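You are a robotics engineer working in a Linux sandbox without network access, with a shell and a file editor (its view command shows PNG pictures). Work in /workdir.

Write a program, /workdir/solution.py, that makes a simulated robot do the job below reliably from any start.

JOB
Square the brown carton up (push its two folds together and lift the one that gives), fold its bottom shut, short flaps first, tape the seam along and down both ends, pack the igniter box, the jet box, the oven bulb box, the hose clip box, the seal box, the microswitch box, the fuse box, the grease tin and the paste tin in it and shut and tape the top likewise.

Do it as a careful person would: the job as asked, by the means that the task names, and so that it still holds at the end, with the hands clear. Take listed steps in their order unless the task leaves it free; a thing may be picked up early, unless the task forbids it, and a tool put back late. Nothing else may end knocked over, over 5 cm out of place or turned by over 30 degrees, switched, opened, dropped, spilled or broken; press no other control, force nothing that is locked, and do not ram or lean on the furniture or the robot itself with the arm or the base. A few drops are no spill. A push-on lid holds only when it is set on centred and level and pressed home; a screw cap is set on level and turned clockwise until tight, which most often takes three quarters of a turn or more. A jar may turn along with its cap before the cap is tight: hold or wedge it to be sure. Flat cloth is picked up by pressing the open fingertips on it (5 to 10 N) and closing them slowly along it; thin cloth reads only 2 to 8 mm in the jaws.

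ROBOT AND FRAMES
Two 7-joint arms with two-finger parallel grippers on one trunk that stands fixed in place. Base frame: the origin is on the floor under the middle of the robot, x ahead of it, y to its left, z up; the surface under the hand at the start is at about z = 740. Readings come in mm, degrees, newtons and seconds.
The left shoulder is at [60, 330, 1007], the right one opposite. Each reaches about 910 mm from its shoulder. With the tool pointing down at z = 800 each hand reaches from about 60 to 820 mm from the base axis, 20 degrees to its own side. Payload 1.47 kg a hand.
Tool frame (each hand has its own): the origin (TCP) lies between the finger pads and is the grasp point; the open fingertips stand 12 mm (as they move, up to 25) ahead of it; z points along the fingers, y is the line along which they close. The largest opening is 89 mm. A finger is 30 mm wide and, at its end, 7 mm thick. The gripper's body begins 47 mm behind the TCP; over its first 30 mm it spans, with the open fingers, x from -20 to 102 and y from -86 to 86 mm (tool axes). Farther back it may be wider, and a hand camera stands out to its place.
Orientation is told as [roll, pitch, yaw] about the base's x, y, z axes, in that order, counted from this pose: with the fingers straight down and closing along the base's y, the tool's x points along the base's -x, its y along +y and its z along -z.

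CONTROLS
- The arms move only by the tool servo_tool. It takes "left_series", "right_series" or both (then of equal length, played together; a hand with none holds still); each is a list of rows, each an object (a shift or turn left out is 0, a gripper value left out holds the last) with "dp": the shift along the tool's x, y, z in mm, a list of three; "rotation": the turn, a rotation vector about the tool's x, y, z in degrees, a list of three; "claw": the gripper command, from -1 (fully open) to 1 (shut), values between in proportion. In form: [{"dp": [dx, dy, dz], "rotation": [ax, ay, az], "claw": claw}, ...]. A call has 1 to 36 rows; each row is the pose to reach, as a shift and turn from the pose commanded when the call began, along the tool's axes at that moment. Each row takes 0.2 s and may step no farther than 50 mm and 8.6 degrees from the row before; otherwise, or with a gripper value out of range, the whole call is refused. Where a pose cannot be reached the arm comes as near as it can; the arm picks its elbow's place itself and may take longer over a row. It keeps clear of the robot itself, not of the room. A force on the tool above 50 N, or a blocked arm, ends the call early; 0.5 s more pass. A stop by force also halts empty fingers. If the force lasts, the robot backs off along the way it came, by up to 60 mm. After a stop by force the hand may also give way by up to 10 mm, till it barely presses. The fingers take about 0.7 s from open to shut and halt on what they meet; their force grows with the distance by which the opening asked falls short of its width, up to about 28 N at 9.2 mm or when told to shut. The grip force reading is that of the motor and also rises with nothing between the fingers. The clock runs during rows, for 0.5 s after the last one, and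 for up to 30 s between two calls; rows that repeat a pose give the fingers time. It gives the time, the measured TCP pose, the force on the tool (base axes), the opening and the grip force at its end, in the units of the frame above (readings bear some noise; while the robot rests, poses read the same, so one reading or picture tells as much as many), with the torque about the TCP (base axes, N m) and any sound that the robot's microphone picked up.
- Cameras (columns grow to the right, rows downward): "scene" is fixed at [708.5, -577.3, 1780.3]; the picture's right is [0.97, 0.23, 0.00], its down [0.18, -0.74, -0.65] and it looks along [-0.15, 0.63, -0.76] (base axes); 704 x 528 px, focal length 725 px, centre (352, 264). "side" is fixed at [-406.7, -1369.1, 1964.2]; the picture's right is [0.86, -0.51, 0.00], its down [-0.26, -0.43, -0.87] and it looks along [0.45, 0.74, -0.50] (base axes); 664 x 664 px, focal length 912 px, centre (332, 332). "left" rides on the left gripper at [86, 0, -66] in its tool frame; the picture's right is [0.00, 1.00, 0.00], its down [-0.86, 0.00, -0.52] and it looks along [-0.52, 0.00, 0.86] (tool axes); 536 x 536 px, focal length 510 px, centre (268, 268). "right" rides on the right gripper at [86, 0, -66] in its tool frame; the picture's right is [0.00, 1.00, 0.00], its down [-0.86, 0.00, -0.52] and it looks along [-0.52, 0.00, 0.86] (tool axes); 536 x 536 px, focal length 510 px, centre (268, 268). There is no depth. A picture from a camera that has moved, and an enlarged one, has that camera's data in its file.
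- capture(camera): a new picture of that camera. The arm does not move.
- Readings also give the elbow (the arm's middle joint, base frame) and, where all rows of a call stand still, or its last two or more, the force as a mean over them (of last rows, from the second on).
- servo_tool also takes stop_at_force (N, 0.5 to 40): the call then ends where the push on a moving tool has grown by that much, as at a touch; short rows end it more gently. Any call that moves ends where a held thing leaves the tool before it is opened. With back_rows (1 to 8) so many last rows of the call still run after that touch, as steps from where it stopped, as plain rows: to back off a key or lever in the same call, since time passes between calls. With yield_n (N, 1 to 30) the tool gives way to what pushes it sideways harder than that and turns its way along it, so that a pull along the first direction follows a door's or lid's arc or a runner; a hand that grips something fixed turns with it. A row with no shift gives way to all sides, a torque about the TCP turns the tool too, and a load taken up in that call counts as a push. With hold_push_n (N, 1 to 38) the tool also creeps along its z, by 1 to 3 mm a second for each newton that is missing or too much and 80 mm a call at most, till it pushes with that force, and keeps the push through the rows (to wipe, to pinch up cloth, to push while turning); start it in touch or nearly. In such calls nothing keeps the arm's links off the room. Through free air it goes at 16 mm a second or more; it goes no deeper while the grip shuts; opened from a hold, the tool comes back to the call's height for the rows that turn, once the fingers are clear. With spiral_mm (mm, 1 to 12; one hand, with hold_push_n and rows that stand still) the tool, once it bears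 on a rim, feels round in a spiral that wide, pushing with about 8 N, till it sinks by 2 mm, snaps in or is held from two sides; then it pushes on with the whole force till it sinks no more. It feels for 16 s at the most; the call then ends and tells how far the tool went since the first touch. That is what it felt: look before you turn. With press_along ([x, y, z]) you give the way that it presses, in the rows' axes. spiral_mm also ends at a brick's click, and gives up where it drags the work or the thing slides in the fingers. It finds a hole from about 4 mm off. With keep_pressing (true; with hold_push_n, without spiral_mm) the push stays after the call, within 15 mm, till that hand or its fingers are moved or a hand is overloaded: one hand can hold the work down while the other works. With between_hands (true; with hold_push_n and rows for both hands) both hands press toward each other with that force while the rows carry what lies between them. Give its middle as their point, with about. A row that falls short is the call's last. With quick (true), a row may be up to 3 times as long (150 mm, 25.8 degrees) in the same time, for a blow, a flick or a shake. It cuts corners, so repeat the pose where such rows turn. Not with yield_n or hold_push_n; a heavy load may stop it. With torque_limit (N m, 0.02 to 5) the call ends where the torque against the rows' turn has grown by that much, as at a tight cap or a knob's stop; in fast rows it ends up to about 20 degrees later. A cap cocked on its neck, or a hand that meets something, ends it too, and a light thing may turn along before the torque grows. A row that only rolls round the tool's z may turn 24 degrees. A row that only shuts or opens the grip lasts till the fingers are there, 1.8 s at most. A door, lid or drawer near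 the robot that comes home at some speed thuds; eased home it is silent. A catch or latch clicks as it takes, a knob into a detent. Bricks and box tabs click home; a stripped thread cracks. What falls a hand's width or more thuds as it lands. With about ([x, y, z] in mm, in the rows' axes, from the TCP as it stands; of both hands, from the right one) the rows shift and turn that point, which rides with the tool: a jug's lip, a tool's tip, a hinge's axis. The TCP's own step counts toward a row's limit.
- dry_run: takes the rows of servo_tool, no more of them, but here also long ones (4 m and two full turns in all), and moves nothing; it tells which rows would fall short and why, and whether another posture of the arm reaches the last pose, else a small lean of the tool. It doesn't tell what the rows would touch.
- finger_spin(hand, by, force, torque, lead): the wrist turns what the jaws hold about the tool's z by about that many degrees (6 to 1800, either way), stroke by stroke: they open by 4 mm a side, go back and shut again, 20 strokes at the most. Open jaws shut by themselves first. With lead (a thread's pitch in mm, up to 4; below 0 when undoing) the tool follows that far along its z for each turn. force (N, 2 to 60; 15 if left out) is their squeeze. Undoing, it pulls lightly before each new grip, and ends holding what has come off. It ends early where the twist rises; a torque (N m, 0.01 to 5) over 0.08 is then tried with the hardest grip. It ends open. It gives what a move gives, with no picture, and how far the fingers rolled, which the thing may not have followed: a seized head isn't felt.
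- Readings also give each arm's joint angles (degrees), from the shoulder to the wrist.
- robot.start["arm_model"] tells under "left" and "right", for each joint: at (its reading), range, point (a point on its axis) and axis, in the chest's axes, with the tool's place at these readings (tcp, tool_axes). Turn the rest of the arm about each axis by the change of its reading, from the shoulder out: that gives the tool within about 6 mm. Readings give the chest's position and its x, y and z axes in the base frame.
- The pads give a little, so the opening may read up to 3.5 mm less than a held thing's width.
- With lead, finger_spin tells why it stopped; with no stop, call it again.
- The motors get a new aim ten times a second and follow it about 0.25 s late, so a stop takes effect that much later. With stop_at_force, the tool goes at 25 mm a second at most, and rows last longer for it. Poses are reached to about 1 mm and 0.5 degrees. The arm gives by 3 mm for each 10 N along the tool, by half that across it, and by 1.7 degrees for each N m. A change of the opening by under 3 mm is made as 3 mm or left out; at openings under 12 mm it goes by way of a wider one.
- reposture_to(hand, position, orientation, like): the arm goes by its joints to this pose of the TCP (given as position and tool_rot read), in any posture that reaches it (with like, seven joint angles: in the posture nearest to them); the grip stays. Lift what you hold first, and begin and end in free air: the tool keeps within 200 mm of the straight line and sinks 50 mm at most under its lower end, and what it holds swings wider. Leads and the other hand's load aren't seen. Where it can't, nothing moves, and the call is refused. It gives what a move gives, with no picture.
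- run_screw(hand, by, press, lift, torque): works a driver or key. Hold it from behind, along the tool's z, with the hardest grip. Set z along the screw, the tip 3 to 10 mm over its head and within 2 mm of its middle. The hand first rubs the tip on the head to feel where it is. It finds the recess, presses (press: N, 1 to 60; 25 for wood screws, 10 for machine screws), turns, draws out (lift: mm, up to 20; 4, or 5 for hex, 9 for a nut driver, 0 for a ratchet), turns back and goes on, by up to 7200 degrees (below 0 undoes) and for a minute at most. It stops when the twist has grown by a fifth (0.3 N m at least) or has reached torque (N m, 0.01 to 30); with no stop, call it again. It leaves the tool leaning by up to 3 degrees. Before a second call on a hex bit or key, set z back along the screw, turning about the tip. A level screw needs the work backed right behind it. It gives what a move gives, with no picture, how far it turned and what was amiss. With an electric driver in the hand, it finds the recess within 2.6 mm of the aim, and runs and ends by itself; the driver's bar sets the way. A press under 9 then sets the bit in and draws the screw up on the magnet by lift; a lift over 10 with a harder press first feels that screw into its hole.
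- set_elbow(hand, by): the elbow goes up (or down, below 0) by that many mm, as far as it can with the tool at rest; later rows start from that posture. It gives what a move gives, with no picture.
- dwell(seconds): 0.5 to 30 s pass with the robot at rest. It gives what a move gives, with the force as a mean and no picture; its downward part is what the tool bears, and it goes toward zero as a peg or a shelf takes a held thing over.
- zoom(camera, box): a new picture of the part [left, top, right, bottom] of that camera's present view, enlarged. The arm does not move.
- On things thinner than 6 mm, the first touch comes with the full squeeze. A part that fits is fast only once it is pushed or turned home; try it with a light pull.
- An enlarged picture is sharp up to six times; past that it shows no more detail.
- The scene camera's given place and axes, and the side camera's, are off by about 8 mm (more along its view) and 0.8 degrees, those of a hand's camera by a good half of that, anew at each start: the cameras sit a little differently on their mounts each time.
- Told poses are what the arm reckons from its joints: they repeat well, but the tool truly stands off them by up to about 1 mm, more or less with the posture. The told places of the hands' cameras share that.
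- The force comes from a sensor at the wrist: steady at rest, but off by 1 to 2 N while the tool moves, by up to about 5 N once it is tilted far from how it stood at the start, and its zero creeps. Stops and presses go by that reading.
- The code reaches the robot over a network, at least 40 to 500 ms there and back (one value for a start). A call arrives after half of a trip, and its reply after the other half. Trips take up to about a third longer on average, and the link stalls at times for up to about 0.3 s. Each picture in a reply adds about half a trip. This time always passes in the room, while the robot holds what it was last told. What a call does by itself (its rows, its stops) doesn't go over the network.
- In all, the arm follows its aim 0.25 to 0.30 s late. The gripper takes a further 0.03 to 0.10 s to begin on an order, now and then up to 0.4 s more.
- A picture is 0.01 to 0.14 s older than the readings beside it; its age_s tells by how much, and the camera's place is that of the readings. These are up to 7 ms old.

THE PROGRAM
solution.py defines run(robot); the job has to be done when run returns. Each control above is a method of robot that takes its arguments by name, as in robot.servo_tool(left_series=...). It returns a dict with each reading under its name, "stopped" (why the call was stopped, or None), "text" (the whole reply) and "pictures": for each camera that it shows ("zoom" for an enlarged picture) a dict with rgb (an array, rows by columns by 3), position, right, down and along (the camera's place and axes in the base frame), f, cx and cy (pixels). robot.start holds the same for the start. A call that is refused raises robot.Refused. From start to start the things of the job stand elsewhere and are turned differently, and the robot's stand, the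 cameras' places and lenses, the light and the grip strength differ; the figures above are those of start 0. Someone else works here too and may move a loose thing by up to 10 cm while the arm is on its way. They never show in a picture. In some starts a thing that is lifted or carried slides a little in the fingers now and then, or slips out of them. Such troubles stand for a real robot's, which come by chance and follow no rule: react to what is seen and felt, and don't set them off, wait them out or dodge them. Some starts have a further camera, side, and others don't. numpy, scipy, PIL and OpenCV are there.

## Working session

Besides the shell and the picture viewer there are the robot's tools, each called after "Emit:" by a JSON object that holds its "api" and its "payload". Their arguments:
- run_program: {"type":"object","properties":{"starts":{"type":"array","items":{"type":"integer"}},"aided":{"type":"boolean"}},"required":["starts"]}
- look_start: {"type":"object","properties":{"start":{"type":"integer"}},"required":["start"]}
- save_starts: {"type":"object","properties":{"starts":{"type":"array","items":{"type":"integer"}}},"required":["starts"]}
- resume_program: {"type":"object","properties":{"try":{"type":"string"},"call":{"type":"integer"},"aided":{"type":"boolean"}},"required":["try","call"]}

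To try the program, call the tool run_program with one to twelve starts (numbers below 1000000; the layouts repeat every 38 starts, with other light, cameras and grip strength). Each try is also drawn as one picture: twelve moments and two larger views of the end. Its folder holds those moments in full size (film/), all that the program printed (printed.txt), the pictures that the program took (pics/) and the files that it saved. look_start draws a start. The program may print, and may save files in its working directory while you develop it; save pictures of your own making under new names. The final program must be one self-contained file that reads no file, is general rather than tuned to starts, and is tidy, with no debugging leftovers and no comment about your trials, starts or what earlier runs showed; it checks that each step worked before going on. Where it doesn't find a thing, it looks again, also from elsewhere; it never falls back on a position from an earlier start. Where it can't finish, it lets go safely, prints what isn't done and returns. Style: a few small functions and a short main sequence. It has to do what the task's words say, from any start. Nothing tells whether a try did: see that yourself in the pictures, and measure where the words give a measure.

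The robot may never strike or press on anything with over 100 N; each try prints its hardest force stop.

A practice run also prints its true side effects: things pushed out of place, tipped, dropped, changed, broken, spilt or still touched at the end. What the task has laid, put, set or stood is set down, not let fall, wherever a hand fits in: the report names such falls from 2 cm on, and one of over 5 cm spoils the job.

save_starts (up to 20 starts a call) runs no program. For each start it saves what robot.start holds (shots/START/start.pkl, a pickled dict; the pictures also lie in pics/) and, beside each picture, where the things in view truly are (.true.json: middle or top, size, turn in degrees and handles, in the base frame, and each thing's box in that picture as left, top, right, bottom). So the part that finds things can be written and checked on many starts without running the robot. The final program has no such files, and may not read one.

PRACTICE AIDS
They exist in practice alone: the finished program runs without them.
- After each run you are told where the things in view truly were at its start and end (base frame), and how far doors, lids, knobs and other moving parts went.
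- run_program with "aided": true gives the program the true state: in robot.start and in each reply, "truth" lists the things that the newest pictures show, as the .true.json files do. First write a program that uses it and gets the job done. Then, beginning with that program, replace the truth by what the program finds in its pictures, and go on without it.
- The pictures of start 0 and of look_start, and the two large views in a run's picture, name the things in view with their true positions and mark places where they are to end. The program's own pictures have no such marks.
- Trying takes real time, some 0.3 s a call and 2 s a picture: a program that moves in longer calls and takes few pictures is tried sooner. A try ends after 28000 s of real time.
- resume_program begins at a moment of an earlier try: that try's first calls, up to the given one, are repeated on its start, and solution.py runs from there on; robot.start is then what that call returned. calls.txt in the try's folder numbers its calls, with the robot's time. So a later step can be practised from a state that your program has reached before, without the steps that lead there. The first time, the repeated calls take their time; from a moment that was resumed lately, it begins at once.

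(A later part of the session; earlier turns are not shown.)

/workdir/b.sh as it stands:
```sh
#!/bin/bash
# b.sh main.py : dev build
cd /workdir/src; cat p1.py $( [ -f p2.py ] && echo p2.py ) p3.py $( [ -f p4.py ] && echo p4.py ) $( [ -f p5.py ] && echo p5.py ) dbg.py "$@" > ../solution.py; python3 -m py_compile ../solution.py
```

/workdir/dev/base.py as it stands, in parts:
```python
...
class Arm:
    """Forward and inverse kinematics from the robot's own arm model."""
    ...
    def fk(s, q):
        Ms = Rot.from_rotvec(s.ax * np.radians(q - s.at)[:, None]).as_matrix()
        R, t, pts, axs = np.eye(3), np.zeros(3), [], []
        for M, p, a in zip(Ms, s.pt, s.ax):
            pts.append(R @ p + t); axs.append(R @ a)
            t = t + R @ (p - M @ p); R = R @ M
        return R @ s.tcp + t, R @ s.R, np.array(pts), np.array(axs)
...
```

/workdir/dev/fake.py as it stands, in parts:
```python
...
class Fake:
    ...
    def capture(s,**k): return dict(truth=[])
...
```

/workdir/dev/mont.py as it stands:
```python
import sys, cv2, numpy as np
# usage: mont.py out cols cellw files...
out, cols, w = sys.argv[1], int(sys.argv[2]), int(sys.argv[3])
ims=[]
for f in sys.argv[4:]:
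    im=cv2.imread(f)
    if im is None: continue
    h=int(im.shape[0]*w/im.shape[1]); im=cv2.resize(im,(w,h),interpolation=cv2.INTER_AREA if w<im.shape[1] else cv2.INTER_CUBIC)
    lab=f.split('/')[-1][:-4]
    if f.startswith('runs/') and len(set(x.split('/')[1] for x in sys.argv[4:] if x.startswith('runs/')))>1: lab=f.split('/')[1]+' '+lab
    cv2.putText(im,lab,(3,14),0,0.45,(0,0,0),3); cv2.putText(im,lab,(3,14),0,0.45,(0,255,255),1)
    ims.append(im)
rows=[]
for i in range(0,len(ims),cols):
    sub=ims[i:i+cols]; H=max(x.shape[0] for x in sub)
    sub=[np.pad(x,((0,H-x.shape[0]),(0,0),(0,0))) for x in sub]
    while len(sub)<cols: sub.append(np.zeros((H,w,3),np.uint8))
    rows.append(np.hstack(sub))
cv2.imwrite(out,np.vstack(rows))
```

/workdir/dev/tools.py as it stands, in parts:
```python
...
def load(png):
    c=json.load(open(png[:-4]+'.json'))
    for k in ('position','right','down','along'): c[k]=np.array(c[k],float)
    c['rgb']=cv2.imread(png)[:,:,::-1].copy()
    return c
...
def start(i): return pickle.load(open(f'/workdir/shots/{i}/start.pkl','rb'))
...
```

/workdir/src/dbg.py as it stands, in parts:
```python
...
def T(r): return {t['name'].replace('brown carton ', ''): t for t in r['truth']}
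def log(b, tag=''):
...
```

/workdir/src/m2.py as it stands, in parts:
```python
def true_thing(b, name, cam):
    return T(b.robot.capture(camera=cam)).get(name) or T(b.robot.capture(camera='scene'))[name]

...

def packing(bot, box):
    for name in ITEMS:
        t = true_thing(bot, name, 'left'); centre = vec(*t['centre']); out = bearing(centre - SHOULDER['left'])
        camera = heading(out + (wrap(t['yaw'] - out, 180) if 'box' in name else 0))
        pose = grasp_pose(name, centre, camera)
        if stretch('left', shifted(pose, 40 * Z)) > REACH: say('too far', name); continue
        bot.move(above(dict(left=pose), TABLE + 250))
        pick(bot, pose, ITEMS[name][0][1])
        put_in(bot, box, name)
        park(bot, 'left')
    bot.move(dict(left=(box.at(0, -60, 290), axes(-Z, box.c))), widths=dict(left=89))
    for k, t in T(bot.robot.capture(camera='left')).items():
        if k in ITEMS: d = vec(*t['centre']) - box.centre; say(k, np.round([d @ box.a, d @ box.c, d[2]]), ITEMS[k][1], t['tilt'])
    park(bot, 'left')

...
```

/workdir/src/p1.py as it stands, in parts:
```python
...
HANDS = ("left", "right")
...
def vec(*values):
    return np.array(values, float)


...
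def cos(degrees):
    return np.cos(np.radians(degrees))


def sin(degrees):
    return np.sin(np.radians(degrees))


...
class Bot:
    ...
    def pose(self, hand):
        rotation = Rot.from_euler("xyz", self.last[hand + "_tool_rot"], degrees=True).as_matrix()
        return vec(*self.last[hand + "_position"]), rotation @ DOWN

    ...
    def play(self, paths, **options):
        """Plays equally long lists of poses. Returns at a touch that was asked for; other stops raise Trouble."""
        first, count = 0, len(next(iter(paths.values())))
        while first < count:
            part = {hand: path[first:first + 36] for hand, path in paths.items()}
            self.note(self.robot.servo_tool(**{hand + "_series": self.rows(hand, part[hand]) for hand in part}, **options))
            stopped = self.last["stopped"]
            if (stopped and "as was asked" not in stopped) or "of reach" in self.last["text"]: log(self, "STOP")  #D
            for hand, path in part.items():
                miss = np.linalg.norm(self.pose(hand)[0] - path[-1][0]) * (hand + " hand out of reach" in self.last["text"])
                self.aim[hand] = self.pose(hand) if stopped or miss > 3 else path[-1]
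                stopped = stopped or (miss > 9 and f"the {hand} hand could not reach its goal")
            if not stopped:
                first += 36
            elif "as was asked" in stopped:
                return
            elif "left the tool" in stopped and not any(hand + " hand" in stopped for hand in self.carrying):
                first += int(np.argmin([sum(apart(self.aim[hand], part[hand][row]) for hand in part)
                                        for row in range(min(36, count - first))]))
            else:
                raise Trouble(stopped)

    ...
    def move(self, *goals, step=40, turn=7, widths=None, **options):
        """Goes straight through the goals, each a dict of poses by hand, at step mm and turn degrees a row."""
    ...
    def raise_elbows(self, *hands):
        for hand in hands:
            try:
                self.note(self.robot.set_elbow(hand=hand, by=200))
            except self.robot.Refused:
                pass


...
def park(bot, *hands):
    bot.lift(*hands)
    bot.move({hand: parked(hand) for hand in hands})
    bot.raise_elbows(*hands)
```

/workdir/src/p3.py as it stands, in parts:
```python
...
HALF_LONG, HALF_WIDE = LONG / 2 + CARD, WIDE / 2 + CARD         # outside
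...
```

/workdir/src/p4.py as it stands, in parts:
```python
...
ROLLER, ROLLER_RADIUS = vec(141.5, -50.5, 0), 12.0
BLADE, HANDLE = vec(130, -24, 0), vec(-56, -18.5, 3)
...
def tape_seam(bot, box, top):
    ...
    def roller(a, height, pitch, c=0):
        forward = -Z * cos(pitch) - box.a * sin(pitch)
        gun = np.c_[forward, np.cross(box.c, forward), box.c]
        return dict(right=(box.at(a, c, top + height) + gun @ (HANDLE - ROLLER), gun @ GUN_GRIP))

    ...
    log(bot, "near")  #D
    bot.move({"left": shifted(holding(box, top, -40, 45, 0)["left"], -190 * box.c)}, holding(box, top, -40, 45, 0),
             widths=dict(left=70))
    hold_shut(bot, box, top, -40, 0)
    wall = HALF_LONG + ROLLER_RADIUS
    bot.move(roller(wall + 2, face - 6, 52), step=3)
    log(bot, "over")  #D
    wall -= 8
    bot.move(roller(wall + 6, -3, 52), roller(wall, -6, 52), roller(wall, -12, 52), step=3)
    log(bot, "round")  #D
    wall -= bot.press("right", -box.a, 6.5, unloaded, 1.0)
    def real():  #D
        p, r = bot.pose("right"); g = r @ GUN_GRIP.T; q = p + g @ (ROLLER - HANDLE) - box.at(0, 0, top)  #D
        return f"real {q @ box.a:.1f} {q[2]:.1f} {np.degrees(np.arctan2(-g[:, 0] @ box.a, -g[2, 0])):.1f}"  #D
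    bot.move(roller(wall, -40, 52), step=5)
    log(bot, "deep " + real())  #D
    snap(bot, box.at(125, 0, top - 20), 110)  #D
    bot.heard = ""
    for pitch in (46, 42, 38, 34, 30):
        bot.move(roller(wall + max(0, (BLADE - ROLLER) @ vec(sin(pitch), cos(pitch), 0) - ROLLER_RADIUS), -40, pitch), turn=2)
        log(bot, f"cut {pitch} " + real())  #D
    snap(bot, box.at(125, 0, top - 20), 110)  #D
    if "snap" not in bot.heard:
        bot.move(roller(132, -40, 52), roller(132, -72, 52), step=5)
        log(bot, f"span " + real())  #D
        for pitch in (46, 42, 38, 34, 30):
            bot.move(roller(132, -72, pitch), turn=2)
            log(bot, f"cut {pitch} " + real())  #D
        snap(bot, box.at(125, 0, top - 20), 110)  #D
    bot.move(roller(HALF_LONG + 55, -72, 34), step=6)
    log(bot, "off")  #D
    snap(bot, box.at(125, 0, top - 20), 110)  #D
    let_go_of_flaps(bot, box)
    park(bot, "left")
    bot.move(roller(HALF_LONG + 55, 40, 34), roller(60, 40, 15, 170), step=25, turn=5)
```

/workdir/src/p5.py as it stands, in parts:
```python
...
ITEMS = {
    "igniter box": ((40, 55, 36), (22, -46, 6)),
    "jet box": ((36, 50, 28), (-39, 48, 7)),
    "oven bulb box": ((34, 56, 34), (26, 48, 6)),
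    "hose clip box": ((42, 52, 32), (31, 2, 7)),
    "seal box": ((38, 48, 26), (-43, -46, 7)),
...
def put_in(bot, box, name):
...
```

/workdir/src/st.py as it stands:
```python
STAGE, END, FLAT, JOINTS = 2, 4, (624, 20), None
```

```bash
cd /workdir && python3 - <<'E'
s=open('src/p1.py').read()
s=s.replace('''            part = {hand: path[first:first + 36] for hand, path in paths.items()}
''','''            part = {hand: path[first:first + 36] for hand, path in paths.items()}
            resting = {hand: self.pose(hand) for hand in HANDS if hand not in part}
''')
s=s.replace('''            for hand, path in part.items():
                miss''','''            for hand in resting if stopped else ():     # a stop also takes the push out of a resting hand
                paths, self.aim[hand] = {**paths, hand: [self.aim[hand]] * count}, resting[hand]
            for hand, path in part.items():
                miss''')
open('src/p1.py','w').write(s)
s=open('src/p4.py').read()
s=s.replace("bot.move(roller(wall + 6, -3, 52), roller(wall, -6, 52), roller(wall, -12, 52), step=3)","bot.move(roller(wall + 8, -7, 52), roller(wall, -9, 52), roller(wall, -12, 52), step=3)")
open('src/p4.py','w').write(s)
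E
echo "STAGE, END, FLAT, JOINTS = 2, 5, (624, 20), None" > src/st.py; ./b.sh m2.py st.py
```

```text
(no output)
```

Emit:
{"api": "resume_program", "payload": {"try": "030_start20", "call": 46, "aided": true}}

```text
start 20: the program crashed; ended at 401 s after 116 calls; force stops 0; side effects: none; picture: runs/039_start20/film.png
truly, at the start (base frame, mm): brown carton middle [624.0, 95.0, 742.0], turned -90.0 degrees; igniter box middle [515.0, 336.0, 758.0], turned 148.0 degrees; brown carton inside top [579.0, 95.0, 818.0], turned -90.0 degrees; jet box middle [499.0, 263.0, 754.0], turned -4.0 degrees; oven bulb box middle [602.0, 360.0, 757.0], turned -93.0 degrees; hose clip box middle [704.0, 252.0, 756.0], turned 81.0 degrees; seal box middle [703.0, 393.0, 753.0], turned 108.0 degrees; microswitch box middle [820.0, 202.0, 755.0], turned -143.0 degrees; fuse box middle [599.0, 241.0, 752.0], turned 95.0 degrees; grease tin middle [811.0, 301.0, 756.0], turned -47.0 degrees; paste tin middle [824.0, 108.0, 756.0], turned 46.0 degrees; brown carton back bottom flap middle [535.0, -55.0, 751.0], turned to 0.0 degrees (shut 90.0, open 0.0); brown carton right bottom flap middle [539.0, -90.0, 744.0], turned to -0.0 degrees (shut 90.0, open 0.0); brown carton back wall middle [624.0, -55.0, 751.0], turned to 178.0 degrees (shut 90.0, open 0.0); brown carton right wall middle [624.0, -90.0, 744.0], turned to 2.0 degrees (shut 90.0, open 0.0); brown carton left bottom flap middle [539.0, 130.0, 748.0], turned to 0.0 degrees (shut 90.0, open 0.0)
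truly, at the end (base frame, mm): brown carton middle [600.0, 114.0, 792.0], turned -15.0 degrees; igniter box middle [573.0, 89.0, 764.0], turned 76.0 degrees; brown carton inside top [580.0, 40.0, 748.0], turned -15.0 degrees; jet box middle [499.0, 263.0, 754.0], turned -4.0 degrees; oven bulb box middle [602.0, 360.0, 757.0], turned -93.0 degrees; hose clip box middle [704.0, 252.0, 756.0], turned 81.0 degrees; seal box middle [703.0, 393.0, 753.0], turned 108.0 degrees; microswitch box middle [820.0, 202.0, 755.0], turned -143.0 degrees; grease tin middle [811.0, 301.0, 756.0], turned -47.0 degrees; paste tin middle [824.0, 108.0, 756.0], turned 46.0 degrees; brown carton left top flap middle [473.0, 69.0, 877.0], turned to 0.1 degrees (shut 90.0, open 0.0); brown carton front top flap middle [609.0, 146.0, 862.0], turned to -60.6 degrees (shut 90.0, open 0.0); brown carton back top flap middle [553.0, -67.0, 861.0], turned to -61.1 degrees (shut 90.0, open 0.0); brown carton left wall middle [473.0, 69.0, 792.0], turned to 89.1 degrees (shut 90.0, open 0.0); brown carton left bottom flap middle [510.0, 59.0, 746.0], turned to 90.0 degrees (shut 90.0, open 0.0); red tape gun middle [639.0, -287.0, 769.0], turned 0.0 degrees
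truly, parts that move: brown carton back bottom flap turns from 90 (shut) to 0 (open) degrees: 0 at the start, 0 to 90.4 on the way, 90.3 at the end; brown carton right bottom flap turns from 90 (shut) to 0 (open) degrees: -0 at the start, -0 to 91.1 on the way, 90 at the end; brown carton back wall turns from 90 (shut) to 0 (open) degrees: 178 at the start, 90.9 to 178 on the way, 90.9 at the end; brown carton right wall turns from 90 (shut) to 0 (open) degrees: 2 at the start, 2 to 89.1 on the way, 89.1 at the end; brown carton left bottom flap turns from 90 (shut) to 0 (open) degrees: 0 at the start, 0 to 90.8 on the way, 90 at the end; brown carton front bottom flap turns from 90 (shut) to 0 (open) degrees: 49.5 at the start, 49.5 to 90.4 on the way, 90.3 at the end; brown carton right top flap turns from 90 (shut) to 0 (open) degrees: 0.1 at the start, 0.1 to 0.1 on the way, 0.1 at the end; brown carton back top flap turns from 90 (shut) to 0 (open) degrees: 0.2 at the start, -105 to 1 on the way, -61.1 at the end
Traceback (most recent call last):
  File "solution.py", line 655, in run
    if mark(5): packing(bot, true_site(bot, site, 'spread'))
                ~~~~~~~^^^^^^^^^^^^^^^^^^^^^^^^^^^^^^^^^^^^^
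  File "solution.py", line 629, in packing
    park(bot, 'left')
    ~~~~^^^^^^^^^^^^^
  File "solution.py", line 252, in park
    bot.move({hand: parked(hand) for hand in hands})
    ~~~~~~~~^^^^^^^^^^^^^^^^^^^^^^^^^^^^^^^^^^^^^^^^
  File "solution.py", line 200, in move
    self.play(paths, **options)
    ~~~~~~~~~^^^^^^^^^^^^^^^^^^
  File "solution.py", line 176, in play
    raise Trouble(stopped)
<run_path>.Trouble: stopped in row 19 (left hand): the arm was blocked; the commanded pose is now the measured one
```

```bash
cd /workdir && tail -n +17 runs/039*/log.txt | cut -c1-170 | grep -v "clasped\|rolled\|down F"; python3 dev/mont.py v/a.png 4 350 runs/039*/pics/*zoom.png
```

```text
#218 held F -6,3,17 | 0,0,4  ERR-l[1, 1, 13]/1 (602, 110, 866, 164, 90)
#222 over F -6,2,18 | -1,0,-4  ERR-l[1, 1, 13]/1 (602, 110, 866, 164, 90) heard: rip
#224 round F -3,1,16 | -5,2,-3  ERR-l[2, 1, 13]/1 (603, 109, 866, 164, 90) heard: rip
#225   press 2.3 F -2,1,16 | -6,2,-4  ERR-l[3, 1, 13]/1 (603, 109, 866, 164, 90)
#226   press 3.4 F -1,0,16 | -6,2,-3  ERR-l[3, 1, 13]/1 (603, 109, 866, 164, 90)
#228 deep real 121.6 -45.6 50.3 F -1,0,16 | -6,2,-4  ERR-l[3, 1, 13]/1 (603, 109, 866, 164, 90) heard: rip
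#230 cut 46 real 120.6 -44.6 44.7 F -0,0,16 | -5,2,-4  ERR-l[3, 1, 13]/1 (604, 109, 866, 164, 90)
#232 SOUND F -1,0,16 | -8,2,-3  ERR-l[3, 1, 13]/1 ERR-r[8, -2, 6]/5 (604, 109, 866, 164, 90) heard: snap
#232 cut 42 real 121.1 -44.5 40.8 F -1,0,16 | -8,2,-3  ERR-l[3, 1, 13]/1 (604, 109, 866, 164, 90) heard: snap
#233 cut 38 real 122.9 -43.6 36.6 F -0,0,16 | -6,2,-4  ERR-l[4, 1, 13]/1 (604, 109, 866, 164, 90)
#234 cut 34 real 124.2 -42.6 32.7 F 0,0,16 | -6,2,-4  ERR-l[4, 1, 13]/1 (604, 109, 866, 164, 90)
#236 cut 30 real 125.7 -41.8 28.9 F -1,-0,16 | -5,2,-3  ERR-l[4, 1, 13]/1 (604, 109, 866, 164, 90)
#240 off F -0,0,16 | -1,1,-4  ERR-l[4, 1, 13]/1 (604, 109, 866, 164, 90)
refused it found no way there; nothing moved
== stage 3 at 283.1
taped site [580.  36.] off a,c,yaw [-3.6  3.7 -1.3] z 866.0 866.0
on end site [612.  30.] off a,c,yaw [-1.3  0.4 -0. ] z 854.0 853.0
== stage 4 at 339.6
upright site [581.  40.] off a,c,yaw [-3.  -0.3  0.7] z 792.0 792.0
#358 spread F 0,-1,4 | -0,1,6 back_t=-105 front_t=-104 (600, 114, 792, -15, 90)
#362 spread rest F 0,0,-0 | -0,0,0 front_t=-61 back_t=-61 (600, 114, 792, -15, 90)
== stage 5 at 369.4
spread site [581.  40.] off a,c,yaw [-3.  -0.3  0.7] z 792.0 792.0
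#379 picked 54.5 12.4 F 0,-0,0 | -0,-0,0 front_t=-61 (600, 114, 792, -15, 90)
#387   in F 0,0,-0 | 0,-0,0 front_t=-61 (600, 114, 792, -15, 90)
#390   down 1 F 0,0,-1 | -0,0,0 front_t=-61 (600, 114, 792, -15, 90)
#401 STOP F 0,-0,-0 | -0,-0,0 front_t=-61 back_t=-61 ERR-l[-159, 191, 36]/113 (600, 114, 792, -15, 90) the left forearm leant on something, up to 16 N stops so far: 1 sto
```

View /workdir/v/a.png

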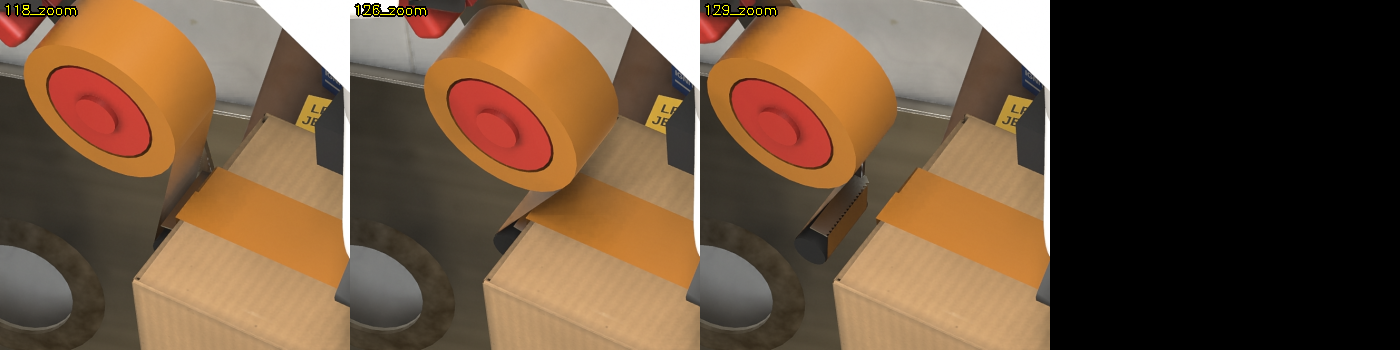

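```bash
cd /workdir && tail -1 runs/039*/log.txt | cut -c100-420; f=$(ls runs/039*/film/* | tail -3); python3 - <<'E'
import sys; sys.path.insert(0,'dev')
from PIL import Image
import glob
f=sorted(glob.glob('runs/039*/film/*'))
a=Image.open(f[-1]).resize((528,396)); b=Image.open(glob.glob('runs/039*/pics/*scene.png')[0]).crop((440,40,704,420)).resize((660,950),Image.LANCZOS)
o=Image.new('RGB',(1190,950)); o.paste(a,(0,0)); o.paste(Image.open(f[-2]).resize((528,396)),(0,400)); o.paste(b,(530,0)); o.save('v/a.png'); print(f[-2:])
E
```

```text
90) the left forearm leant on something, up to 16 N stops so far: 1 stopped in row 19 (left hand): the arm was blocked; the commanded pose is now the measured one
['runs/039_start20/film/10_370s.png', 'runs/039_start20/film/11_401s.png']
```

View /workdir/v/a.png

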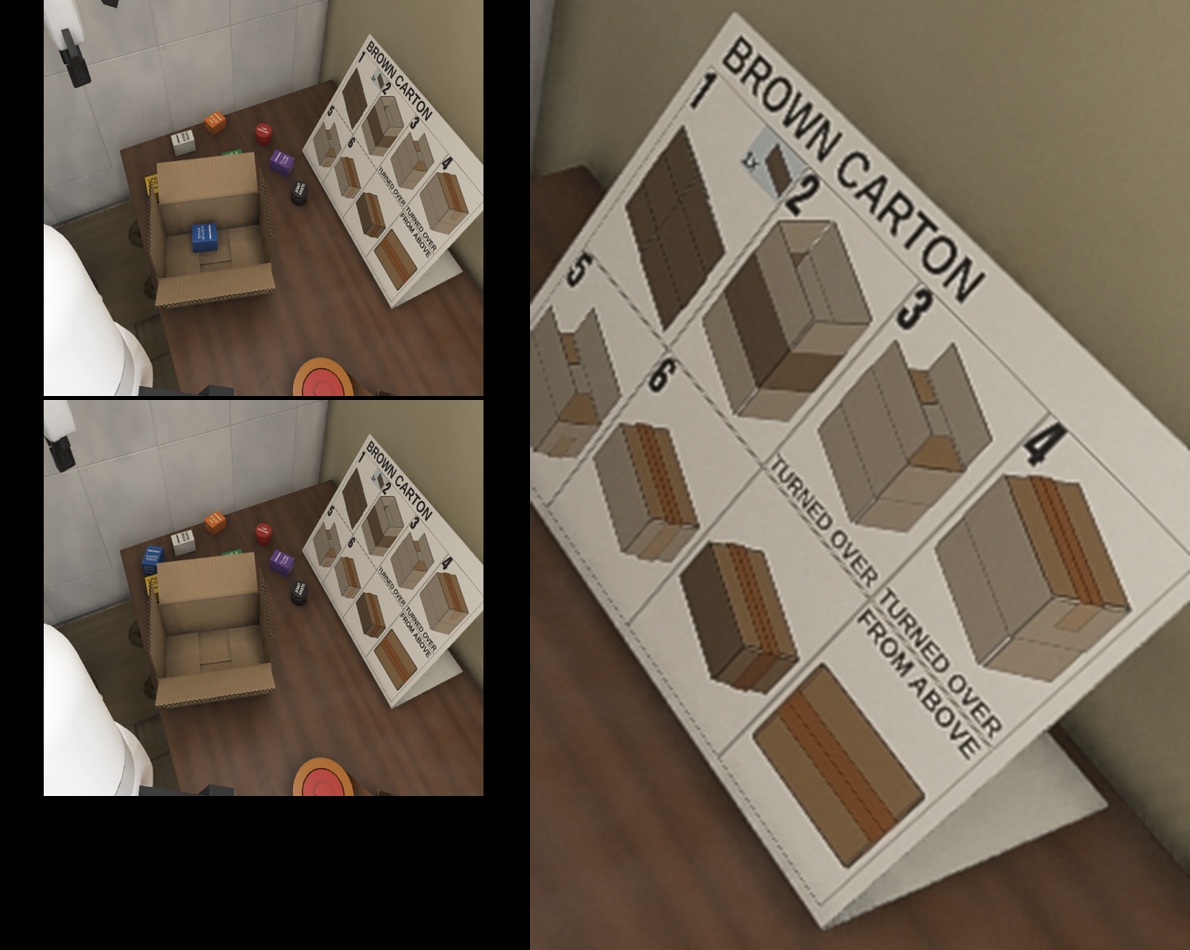

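```bash
cd /workdir && python3 - <<'E'
s=open('src/p4.py').read()
old=s[s.index("    bot.move(roller(wall, -40, 52), step=5)\n"):s.index("    bot.move(roller(HALF_LONG + 55, -72, 34), step=6)")]
new='''    bot.move(roller(wall, -66, 52), step=5)
    log(bot, "deep " + real())  #D
    for depth in (-66, -54):
        bot.heard = ""
        for pitch in (46, 42, 38, 34):
            blade = (BLADE - ROLLER) @ vec(sin(pitch), cos(pitch), 0) - ROLLER_RADIUS
            bot.move(roller(wall + max(0, blade), depth, pitch), turn=2)
            log(bot, f"cut {pitch} " + real())  #D
            if "snap" in bot.heard:
                break
        bot.move(roller(HALF_LONG + 25, depth, pitch), step=6)
        if "snap" in bot.heard:
            break
        bot.move(roller(HALF_LONG + 25, -54, 42), step=6)
'''
s=s.replace(old,new).replace("roller(HALF_LONG + 55, -72, 34)","roller(HALF_LONG + 55, -60, 34)")
open('src/p4.py','w').write(s)
s=open('src/p1.py').read()
s=s.replace('''            stopped = self.last["stopped"]
''','''            stopped = self.last["stopped"]
            record(self, before, part)  #D
''').replace('''            resting = {hand''','''            before = self.last, dict(self.aim)  #D
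            resting = {hand''')
open('src/p1.py','w').write(s)
s=open('src/dbg.py').read()
s+='''def record(b, before, part):
    import pickle
    with open('rec.pkl', 'ab') as f:
        for h in part: pickle.dump((h, before[0][h + '_joint angles'], before[1][h], part[h], b.last[h + '_joint angles'], b.last[h + '_elbow'], b.last['stopped'], b.last['time_s']), f)
'''
open('src/dbg.py','w').write(s)
s=open('src/m2.py').read()
s=s.replace('''def packing(bot, box):
    for name in ITEMS:
        t = true_thing(bot, name, 'left'); centre''','''def packing(bot, box):
    known = {}
    for cam in ('scene', 'left', 'side'):
        try: known.update(T(bot.robot.capture(camera=cam)))
        except bot.robot.Refused: pass
    known.setdefault('fuse box', dict(centre=(599, 241, 752), yaw=95))
    for name in ITEMS:
        t = known[name]; centre''')
s=s.replace("        put_in(bot, box, name)\n        park(bot, 'left')\n","        put_in(bot, box, name)\n        bot.raise_elbows('left')\n")
open('src/m2.py','w').write(s)
E
grep -n "36[6-9]\.\|370\." runs/039*/calls.txt; echo "STAGE, END, FLAT, JOINTS = 5, 7, (624, 20), 'left'" > src/st.py; ./b.sh m2.py st.py; sed -n '/^class Arm/,/^def /p' dev/base.py | head -50
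```

```text
145:145 367.0 s servo_tool
146:146 368.0 s set_elbow
147:147 369.4 s set_elbow
148:148 369.6 s capture
149:149 369.9 s capture
class Arm:
    """Forward and inverse kinematics from the robot's own arm model."""
    def __init__(s, start, hand):
        m = start['arm_model'][hand]
        s.at = np.array(m['at']); s.lim = np.array(m['range'])
        s.pt = np.array(m['point']) + start['chest position']
        s.ax = np.array(m['axis']); s.ax /= np.linalg.norm(s.ax, axis=1)[:, None]
        s.tcp = np.array(m['tcp']) + start['chest position']
        s.R = Rot.from_matrix(np.array(m['tool_axes']).T).as_matrix()
    def fk(s, q):
        Ms = Rot.from_rotvec(s.ax * np.radians(q - s.at)[:, None]).as_matrix()
        R, t, pts, axs = np.eye(3), np.zeros(3), [], []
        for M, p, a in zip(Ms, s.pt, s.ax):
            pts.append(R @ p + t); axs.append(R @ a)
            t = t + R @ (p - M @ p); R = R @ M
        return R @ s.tcp + t, R @ s.R, np.array(pts), np.array(axs)
    def ik(s, pose, q, margin=3, iters=60):
        q = np.array(q, float)
        for _ in range(iters):
            p, R, pts, axs = s.fk(q)
            e = np.r_[(pose[0] - p) / 300, Rot.from_matrix(pose[1] @ R.T).as_rotvec()]
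            if np.linalg.norm(e) < 1e-3: return q, True
            J = np.vstack([np.cross(axs, p - pts).T / 300, axs.T])
            w = np.ones(7)
            for _ in range(3):
                Jw = J * w
                dq = np.degrees(w * (Jw.T @ np.linalg.solve(Jw @ Jw.T + 1e-3 * np.eye(6), e)))
                stuck = ((q + dq < s.lim[:, 0] + margin) & (dq < 0)) | ((q + dq > s.lim[:, 1] - margin) & (dq > 0))
                if not (stuck & (w == 1)).any(): break
                w[stuck] = 0.1
            q = np.clip(q + dq * min(1, 20 / np.abs(dq).max()), s.lim[:, 0] + margin, s.lim[:, 1] - margin)
        return q, False

CAM_AT = V(86, 0, -66)
CAM_AXES = np.c_[V(0, 1, 0), V(-0.8564, 0, -0.5163), V(-0.5163, 0, 0.8564)]
def unit(v): return np.asarray(v, float) / np.linalg.norm(v)
```

Emit:
{"api": "resume_program", "payload": {"try": "039_start20", "call": 147, "aided": true}}

```text
start 20: the program crashed; ended at 579 s after 82 calls; force stops 0; side effects: none; picture: runs/040_start20/film.png
truly, at the start (base frame, mm): brown carton middle [624.0, 95.0, 742.0], turned -90.0 degrees; igniter box middle [515.0, 336.0, 758.0], turned 148.0 degrees; brown carton inside top [579.0, 95.0, 818.0], turned -90.0 degrees; jet box middle [499.0, 263.0, 754.0], turned -4.0 degrees; oven bulb box middle [602.0, 360.0, 757.0], turned -93.0 degrees; hose clip box middle [704.0, 252.0, 756.0], turned 81.0 degrees; seal box middle [703.0, 393.0, 753.0], turned 108.0 degrees; microswitch box middle [820.0, 202.0, 755.0], turned -143.0 degrees; fuse box middle [599.0, 241.0, 752.0], turned 95.0 degrees; grease tin middle [811.0, 301.0, 756.0], turned -47.0 degrees; paste tin middle [824.0, 108.0, 756.0], turned 46.0 degrees; brown carton back bottom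 flap middle [535.0, -55.0, 751.0], turned to 0.0 degrees (shut 90.0, open 0.0); brown carton right bottom flap middle [539.0, -90.0, 744.0], turned to -0.0 degrees (shut 90.0, open 0.0); brown carton back wall middle [624.0, -55.0, 751.0], turned to 178.0 degrees (shut 90.0, open 0.0); brown carton right wall middle [624.0, -90.0, 744.0], turned to 2.0 degrees (shut 90.0, open 0.0); brown carton left bottom flap middle [539.0, 130.0, 748.0], turned to 0.0 degrees (shut 90.0, open 0.0)
truly, at the end (base frame, mm): brown carton middle [585.0, 98.0, 792.0], turned -16.0 degrees; igniter box middle [551.0, 74.0, 764.0], turned 75.0 degrees; brown carton inside top [564.0, 24.0, 748.0], turned -16.0 degrees; jet box middle [591.0, -33.0, 761.0], turned 75.0 degrees; oven bulb box middle [527.0, -15.0, 763.0], turned -105.0 degrees; hose clip box middle [533.0, 27.0, 763.0], turned -104.0 degrees; seal box middle [618.0, 60.0, 760.0], turned 76.0 degrees; microswitch box middle [820.0, 202.0, 755.0], turned -143.0 degrees; fuse box middle [562.0, 66.0, 799.0], turned -15.0 degrees; grease tin middle [811.0, 301.0, 756.0], turned -47.0 degrees; paste tin middle [824.0, 108.0, 756.0], turned 46.0 degrees; brown carton right top flap middle [672.0, -7.0, 877.0], turned to 0.1 degrees (shut 90.0, open 0.0); brown carton back top flap middle [536.0, -82.0, 862.0], turned to -59.9 degrees (shut 90.0, open 0.0); brown carton left top flap middle [457.0, 54.0, 877.0], turned to 0.1 degrees (shut 90.0, open 0.0); brown carton front top flap middle [595.0, 133.0, 855.0], turned to -71.2 degrees (shut 90.0, open 0.0); brown carton back wall middle [545.0, -50.0, 792.0], turned to 90.9 degrees (shut 90.0, open 0.0)
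truly, parts that move: brown carton back bottom flap turns from 90 (shut) to 0 (open) degrees: 0 at the start, 0 to 90.4 on the way, 90.2 at the end; brown carton right bottom flap turns from 90 (shut) to 0 (open) degrees: -0 at the start, -0 to 91.1 on the way, 89.9 at the end; brown carton back wall turns from 90 (shut) to 0 (open) degrees: 178 at the start, 90.9 to 178 on the way, 90.9 at the end; brown carton right wall turns from 90 (shut) to 0 (open) degrees: 2 at the start, 2 to 89.1 on the way, 89.1 at the end; brown carton left bottom flap turns from 90 (shut) to 0 (open) degrees: 0 at the start, 0 to 90.9 on the way, 89.9 at the end; brown carton front bottom flap turns from 90 (shut) to 0 (open) degrees: 49.5 at the start, 49.5 to 90.4 on the way, 90.1 at the end; brown carton right top flap turns from 90 (shut) to 0 (open) degrees: 0.1 at the start, 0.1 to 0.1 on the way, 0.1 at the end; brown carton back top flap turns from 90 (shut) to 0 (open) degrees: 0.2 at the start, -103.8 to 1.1 on the way, -59.9 at the end
Traceback (most recent call last):
  File "solution.py", line 666, in run
    if mark(6): folding(bot, true_site(bot, site, 'packed'), UPRIGHT, -80)
                ~~~~~~~^^^^^^^^^^^^^^^^^^^^^^^^^^^^^^^^^^^^^^^^^^^^^^^^^^^
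  File "solution.py", line 620, in folding
    park(bot, *HANDS)
    ~~~~^^^^^^^^^^^^^
  File "solution.py", line 254, in park
    bot.move({hand: parked(hand) for hand in hands})
    ~~~~~~~~^^^^^^^^^^^^^^^^^^^^^^^^^^^^^^^^^^^^^^^^
  File "solution.py", line 202, in move
    self.play(paths, **options)
    ~~~~~~~~~^^^^^^^^^^^^^^^^^^
  File "solution.py", line 178, in play
    raise Trouble(stopped)
<run_path>.Trouble: stopped in row 8 (left hand): the arm was blocked (forearm on something outside); the commanded pose is now the measured one
```

```bash
cd /workdir && cat runs/040*/log.txt | cut -c1-190 | sed 's/front_t=-6.//; s/back_t=-6.//'
```

```text
== stage 0 at 368.8
== stage 1 at 368.8
== stage 2 at 368.8
== stage 3 at 368.8
== stage 4 at 368.8
== stage 5 at 368.8
spread site [580.  40.] off a,c,yaw [-2.1 -0.   0.7] z 792.0 792.0
#380 picked 54.5 12.5 F 0,-0,0 | -0,-0,0  J[21, 16, -22, 132, 11, 33, -41] (599, 114, 792, -15, 90)
#388   in F 0,-0,-0 | 0,0,0  J[34, 31, -11, 95, 8, 60, -84] (599, 114, 792, -15, 90)
#391   down -0 F 0,-0,-1 | 0,-0,0  J[33, 35, -10, 97, 8, 54, -85] (599, 114, 792, -15, 90)
#409 picked 49.6 12.4 F 0,-0,-0 | -0,-0,0  J[31, 16, -22, 134, 11, 32, -4] (599, 114, 792, -15, 90)
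#417   in F 0,-0,-1 | -0,-0,0  J[47, 35, -16, 96, 8, 40, 105] (599, 114, 792, -15, 90)
#420   down -0 F 0,-0,-0 | -0,-0,0  J[46, 39, -15, 96, 9, 35, 104] (599, 114, 792, -15, 90)
#438 picked 55.2 10.6 F 0,-0,-0 | -0,0,0  J[21, 31, -26, 111, 20, 42, 70] (599, 114, 792, -15, 90)
#447   in F 0,-0,0 | -0,-0,0  J[45, 37, -15, 87, 12, 65, 102] (599, 114, 792, -15, 90)
#450   down -0 F -1,0,1 | -0,-0,0  J[45, 41, -14, 88, 14, 59, 101] (600, 114, 792, -15, 90)
#467 picked 51.6 12.5 F -0,-0,0 | -0,-0,0  J[21, 49, -20, 79, 18, 55, 78] (601, 113, 792, -15, 90)
#480   in F 0,-0,-0 | -0,0,0  J[16, 32, 12, 94, 5, 60, -80] (601, 113, 792, -15, 90)
#482   down -0 F 0,-0,-0 | -0,0,0  J[16, 36, 11, 96, 5, 55, -81] (601, 113, 792, -15, 90)
#498 picked 47.2 13.2 F 0,-0,0 | -0,-0,0   J[-4, 47, -2, 80, 2, 52, -79] (601, 113, 792, -15, 90)
#507   in F 0,-0,-0 | -0,-0,0  J[19, 30, 7, 103, -10, 35, -73] (601, 113, 792, -15, 90)
#510   down 16 F 1,-0,1 | -0,-0,0  J[19, 33, 7, 103, -11, 32, -72] (601, 113, 792, -15, 90) stopped in row 9 (left hand): the force on the tool changed by as much as was asked; th
too far microswitch box
#525 picked 46.0 13.0 F -0,2,7 | 0,-0,0 front_t=-93 J[5, 30, 4, 111, -2, 39, -75] (601, 113, 792, -15, 90)
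#532   in F -1,-2,4 | 0,0,0  J[17, 28, 10, 95, -5, 60, -76] (601, 115, 792, -15, 89)
#535   down -1 F 0,-0,-0 | 0,0,0  J[17, 32, 9, 97, -6, 54, -76] (602, 118, 792, -15, 90)
too far grease tin
too far paste tin
igniter box [ 25. -49.  24.] (22, -46, 6) 6
jet box [-42.  44.  21.] (-39, 48, 7) 0
oven bulb box [24. 44. 23.] (26, 48, 6) 6
hose clip box [29.  2. 23.] (31, 2, 7) 7
seal box [-44. -52.  20.] (-43, -46, 7) 0
microswitch box [-192. -217.   15.] (-34, 2, 7) 0
fuse box [ 12. -45.  59.] (12, -47, 43) 90
grease tin [-159. -310.   16.] (0, -1, 39) 0
paste tin [-220. -127.   16.] (13, 47, 41) 0
== stage 6 at 549.0
packed site [621. 190.] off a,c,yaw [  -3.  -156.6    0. ] z 792.0 792.0
#570 short F 0,-0,0 | -1,1,4 front_t=-120 J[-114, -31, 124, 117, 35, 50, 155] (589, 114, 792, -13, 84)
#575 short rest F 0,-0,-0 | -1,0,0 front_t=-71 J[-104, -19, 110, 107, 19, 68, 165] (585, 98, 792, -16, 90)
#579 STOP F 0,-0,-0 | 1,-0,2  front_t=-71 ERR-l[-48, 26, 13]/46 ERR-r[-87, -148, 14]/10 J[-95, 13, 114, 107, -13, 79, 142] (585, 98, 792, -16, 90) the left forearm leant on somethi
```

```bash
cd /workdir && cat > dev/ikfit.py <<'E'
import sys, pickle, numpy as np
sys.path.insert(0,'dev')
from base import Arm
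from tools import start
from scipy.spatial.transform import Rotation as Rot
def recs(p):
    f=open(p,'rb'); out=[]
    while True:
        try: out.append(pickle.load(f))
        except EOFError: return out
S=start(20); A={h:Arm(S,h) for h in ('left','right')}
def jac(a,q):
    p,R,pts,axs=a.fk(q); return p,R,np.vstack([np.cross(axs,p-pts).T/300,axs.T]),pts
def swivel(a,q):
    _,_,pts,_=a.fk(np.array(q,float)); s,e,w=pts[1],pts[3],pts[5]
    u=(w-s)/np.linalg.norm(w-s); up=np.array([0,0,1.])-u*u[2]; up/=np.linalg.norm(up); l=np.cross(up,u)
    return np.degrees(np.arctan2((e-s)@l,(e-s)@up))
def sim(a,q,aim,path,w=np.ones(7),k=0,ref=None):
    q=np.array(q,float); p0,R0,_,_=a.fk(q); off=p0-aim[0]
    for p,R in path:
        for it in range(4):
            pp,RR,J,_=jac(a,q); e=np.r_[(p+off-pp)/300,Rot.from_matrix(R@RR.T).as_rotvec()]
            Jw=J*w; q=q+np.degrees(w*(Jw.T@np.linalg.solve(Jw@Jw.T+1e-4*np.eye(6),e)))
        if k:
            n=np.linalg.svd(J)[2][-1]; q=q+k*n*(n@(ref-q))
    return q
if __name__=='__main__':
    for h,q0,aim,path,q1,el,st,t in recs(sys.argv[1]):
        if st or np.abs(np.array(q1)-q0).max()<20: continue
        a=A[h]; q=sim(a,q0,aim,path)
        print(h[0],round(t),len(path),np.round(q0).astype(int),np.round(q1).astype(int),'sw %.0f -> %.0f  dls %.0f'%(swivel(a,q0),swivel(a,q1),swivel(a,q)), 'ey',round(el[1]))
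    print(A['left'].lim.tolist())
E
python3 dev/ikfit.py runs/040*/rec.pkl
```

```text
l 373 8 [ 20 -27 -12 123  -6  84  31] [ 25  -4 -25 117  -2  66 -32] sw 8 -> 2  dls 2 ey 338
l 376 9 [ 25  -4 -25 117  -2  66 -32] [ 22  12 -23 131   8  38 -39] sw 2 -> -5  dls -5 ey 307
l 385 21 [ 21  16 -22 132  11  33 -41] [ 33  24 -11  81   6  82 -82] sw -6 -> -5  dls -5 ey 247
l 388 13 [ 33  24 -11  81   6  82 -82] [ 34  31 -11  95   8  60 -84] sw -5 -> -6  dls -5 ey 229
l 396 17 [ 33  35 -10  97   8  54 -85] [ 32  24  -9  81   5  81 -82] sw -6 -> -4  dls -5 ey 249
l 401 16 [ 32  24  -9  81   5  81 -82] [ 32  -6 -22 119  -2  66   6] sw -4 -> 3  dls 3 ey 338
l 404 10 [ 32  -6 -22 119  -2  66   6] [ 29  11 -20 134   7  36   0] sw 3 -> -4  dls -4 ey 294
l 414 22 [ 31  16 -22 134  11  32  -4] [ 48  26 -19  83   5  62 105] sw -6 -> -9  dls -9 ey 212
l 417 13 [ 48  26 -19  83   5  62 105] [ 47  35 -16  96   8  40 105] sw -9 -> -9  dls -10 ey 186
l 426 17 [ 47  39 -15  96   9  35 104] [ 48  26 -18  83   5  62 106] sw -10 -> -8  dls -9 ey 213
l 431 10 [ 48  26 -18  83   5  62 106] [ 23  15 -30  96   8  70  78] sw -8 -> -8  dls -9 ey 307
l 434 9 [ 23  15 -30  96   8  70  78] [ 22  28 -27 110  18  46  72] sw -8 -> -12  dls -12 ey 285
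l 444 24 [ 21  31 -26 111  20  42  70] [ 45  31 -17  71  11  87 104] sw -13 -> -9  dls -10 ey 204
l 447 13 [ 45  31 -17  71  11  87 104] [ 45  37 -15  87  12  65 102] sw -9 -> -9  dls -9 ey 186
l 456 17 [ 45  41 -14  89  14  59 101] [ 44  31 -15  71  10  86 104] sw -9 -> -9  dls -9 ey 206
l 460 8 [ 44  31 -15  71  10  86 104] [ 20  40 -23  58  15  84  81] sw -9 -> -16  dls -15 ey 272
l 464 10 [ 20  40 -23  58  15  84  81] [ 21  47 -20  78  17  59  78] sw -16 -> -15  dls -15 ey 257
l 475 36 [ 21  49 -20  79  18  55  78] [ 17  25   9  79   6  82 -67] sw -15 -> 4  dls 5 ey 271
l 480 13 [ 17  25  12  80   6  82 -78] [ 16  32  12  94   5  60 -80] sw 5 -> 6  dls 6 ey 264
l 488 17 [ 16  36  11  96   5  55 -81] [ 15  25  13  80   5  82 -77] sw 7 -> 6  dls 6 ey 273
l 495 10 [ -3  38  -4  60   3  82 -79] [ -4  45  -3  80   2  56 -79] sw -3 -> -2  dls -3 ey 347
l 504 23 [ -4  47  -2  80   2  52 -79] [ 18  20   8  91  -6  57 -76] sw -2 -> 3  dls 3 ey 277
l 507 14 [ 18  20   8  91  -6  57 -76] [ 19  30   7 103 -10  35 -73] sw 3 -> 4  dls 3 ey 263
l 515 16 [ 19  33   7 103 -11  32 -72] [ 17  20  10  91  -7  58 -76] sw 4 -> 4  dls 3 ey 279
l 521 10 [  6  14   4  96  -1  70 -75] [  6  27   4 110  -2  44 -74] sw 1 -> 2  dls 1 ey 308
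l 529 16 [  5  30   4 111  -2  39 -75] [ 15  24  13  82  -5  78 -76] sw 2 -> 6  dls 5 ey 277
l 540 15 [ 17  32   9  97  -6  54 -76] [ 16  23  11  82  -4  78 -77] sw 5 -> 5  dls 5 ey 275
l 548 18 [ 16  22  11  75  -4  83 -78] [  3 -27   2 123   1  84  24] sw 5 -> -1  dls -2 ey 333
l 556 21 [  3 -27   2 123   1  84  24] [-14  -7  27 123   3  63 176] sw -1 -> -4  dls -4 ey 310
r 556 21 [-147   29  159  123  -10   85   35] [-132  -58  152   50   32   38   37] sw -16 -> 23  dls 10 ey -145
l 558 3 [-14  -7  27 123   3  63 176] [-40  -4  53 129   4  54 175] sw -4 -> -4  dls -1 ey 304
l 564 26 [-40  -4  53 129   4  54 175] [-114  -32  124  117   35   50  155] sw -4 -> -26  dls 18 ey 185
[[-175.0, 175.0], [-116.0, 118.0], [-175.0, 175.0], [-3.0, 181.0], [-175.0, 175.0], [-95.0, 178.0], [-175.0, 175.0]]
```

```bash
cd /workdir && cat > v/t.py <<'E'
import sys; sys.path.insert(0,'dev')
from ikfit import *
a=A['left']
for q in ([-95,13,114,107,-13,79,142],[20,-27,-12,123,-6,84,31],[32,-6,-22,119,-2,66,6]):
    p,R,pts,ax=a.fk(np.array(q,float)); print(np.round(pts[[1,3,4,5,6]]).astype(int).tolist(), np.round(p))
E
python3 v/t.py; grep -c . runs/040*/calls.txt; ls runs/040*/pics | grep side; python3 dev/mont.py v/a.png 2 560 $(ls runs/040*/pics/*side.png | head -1) runs/040*/film/11*; tail -1 runs/040*/log.txt | cut -c150-
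```

```text
[[60, 330, 1007], [104, 379, 1297], [435, 263, 1304], [435, 263, 1304], [506, 236, 1206]] [ 505.  238. 1057.]
[[60, 330, 1007], [-18, 370, 1291], [327, 317, 1329], [327, 317, 1329], [401, 305, 1232]] [ 400.  307. 1082.]
[[60, 330, 1007], [85, 337, 1303], [425, 274, 1238], [425, 274, 1238], [500, 259, 1142]] [502. 258. 992.]
229
187_side.json
187_side.png
190_side.json
190_side.png
265_side.json
265_side.png
16, 90) the left forearm leant on something, up to 26 N stops so far: 1 stopped in row 8 (left hand): the arm was blocked (forearm on something outside); the commanded pose is now the measured one
```

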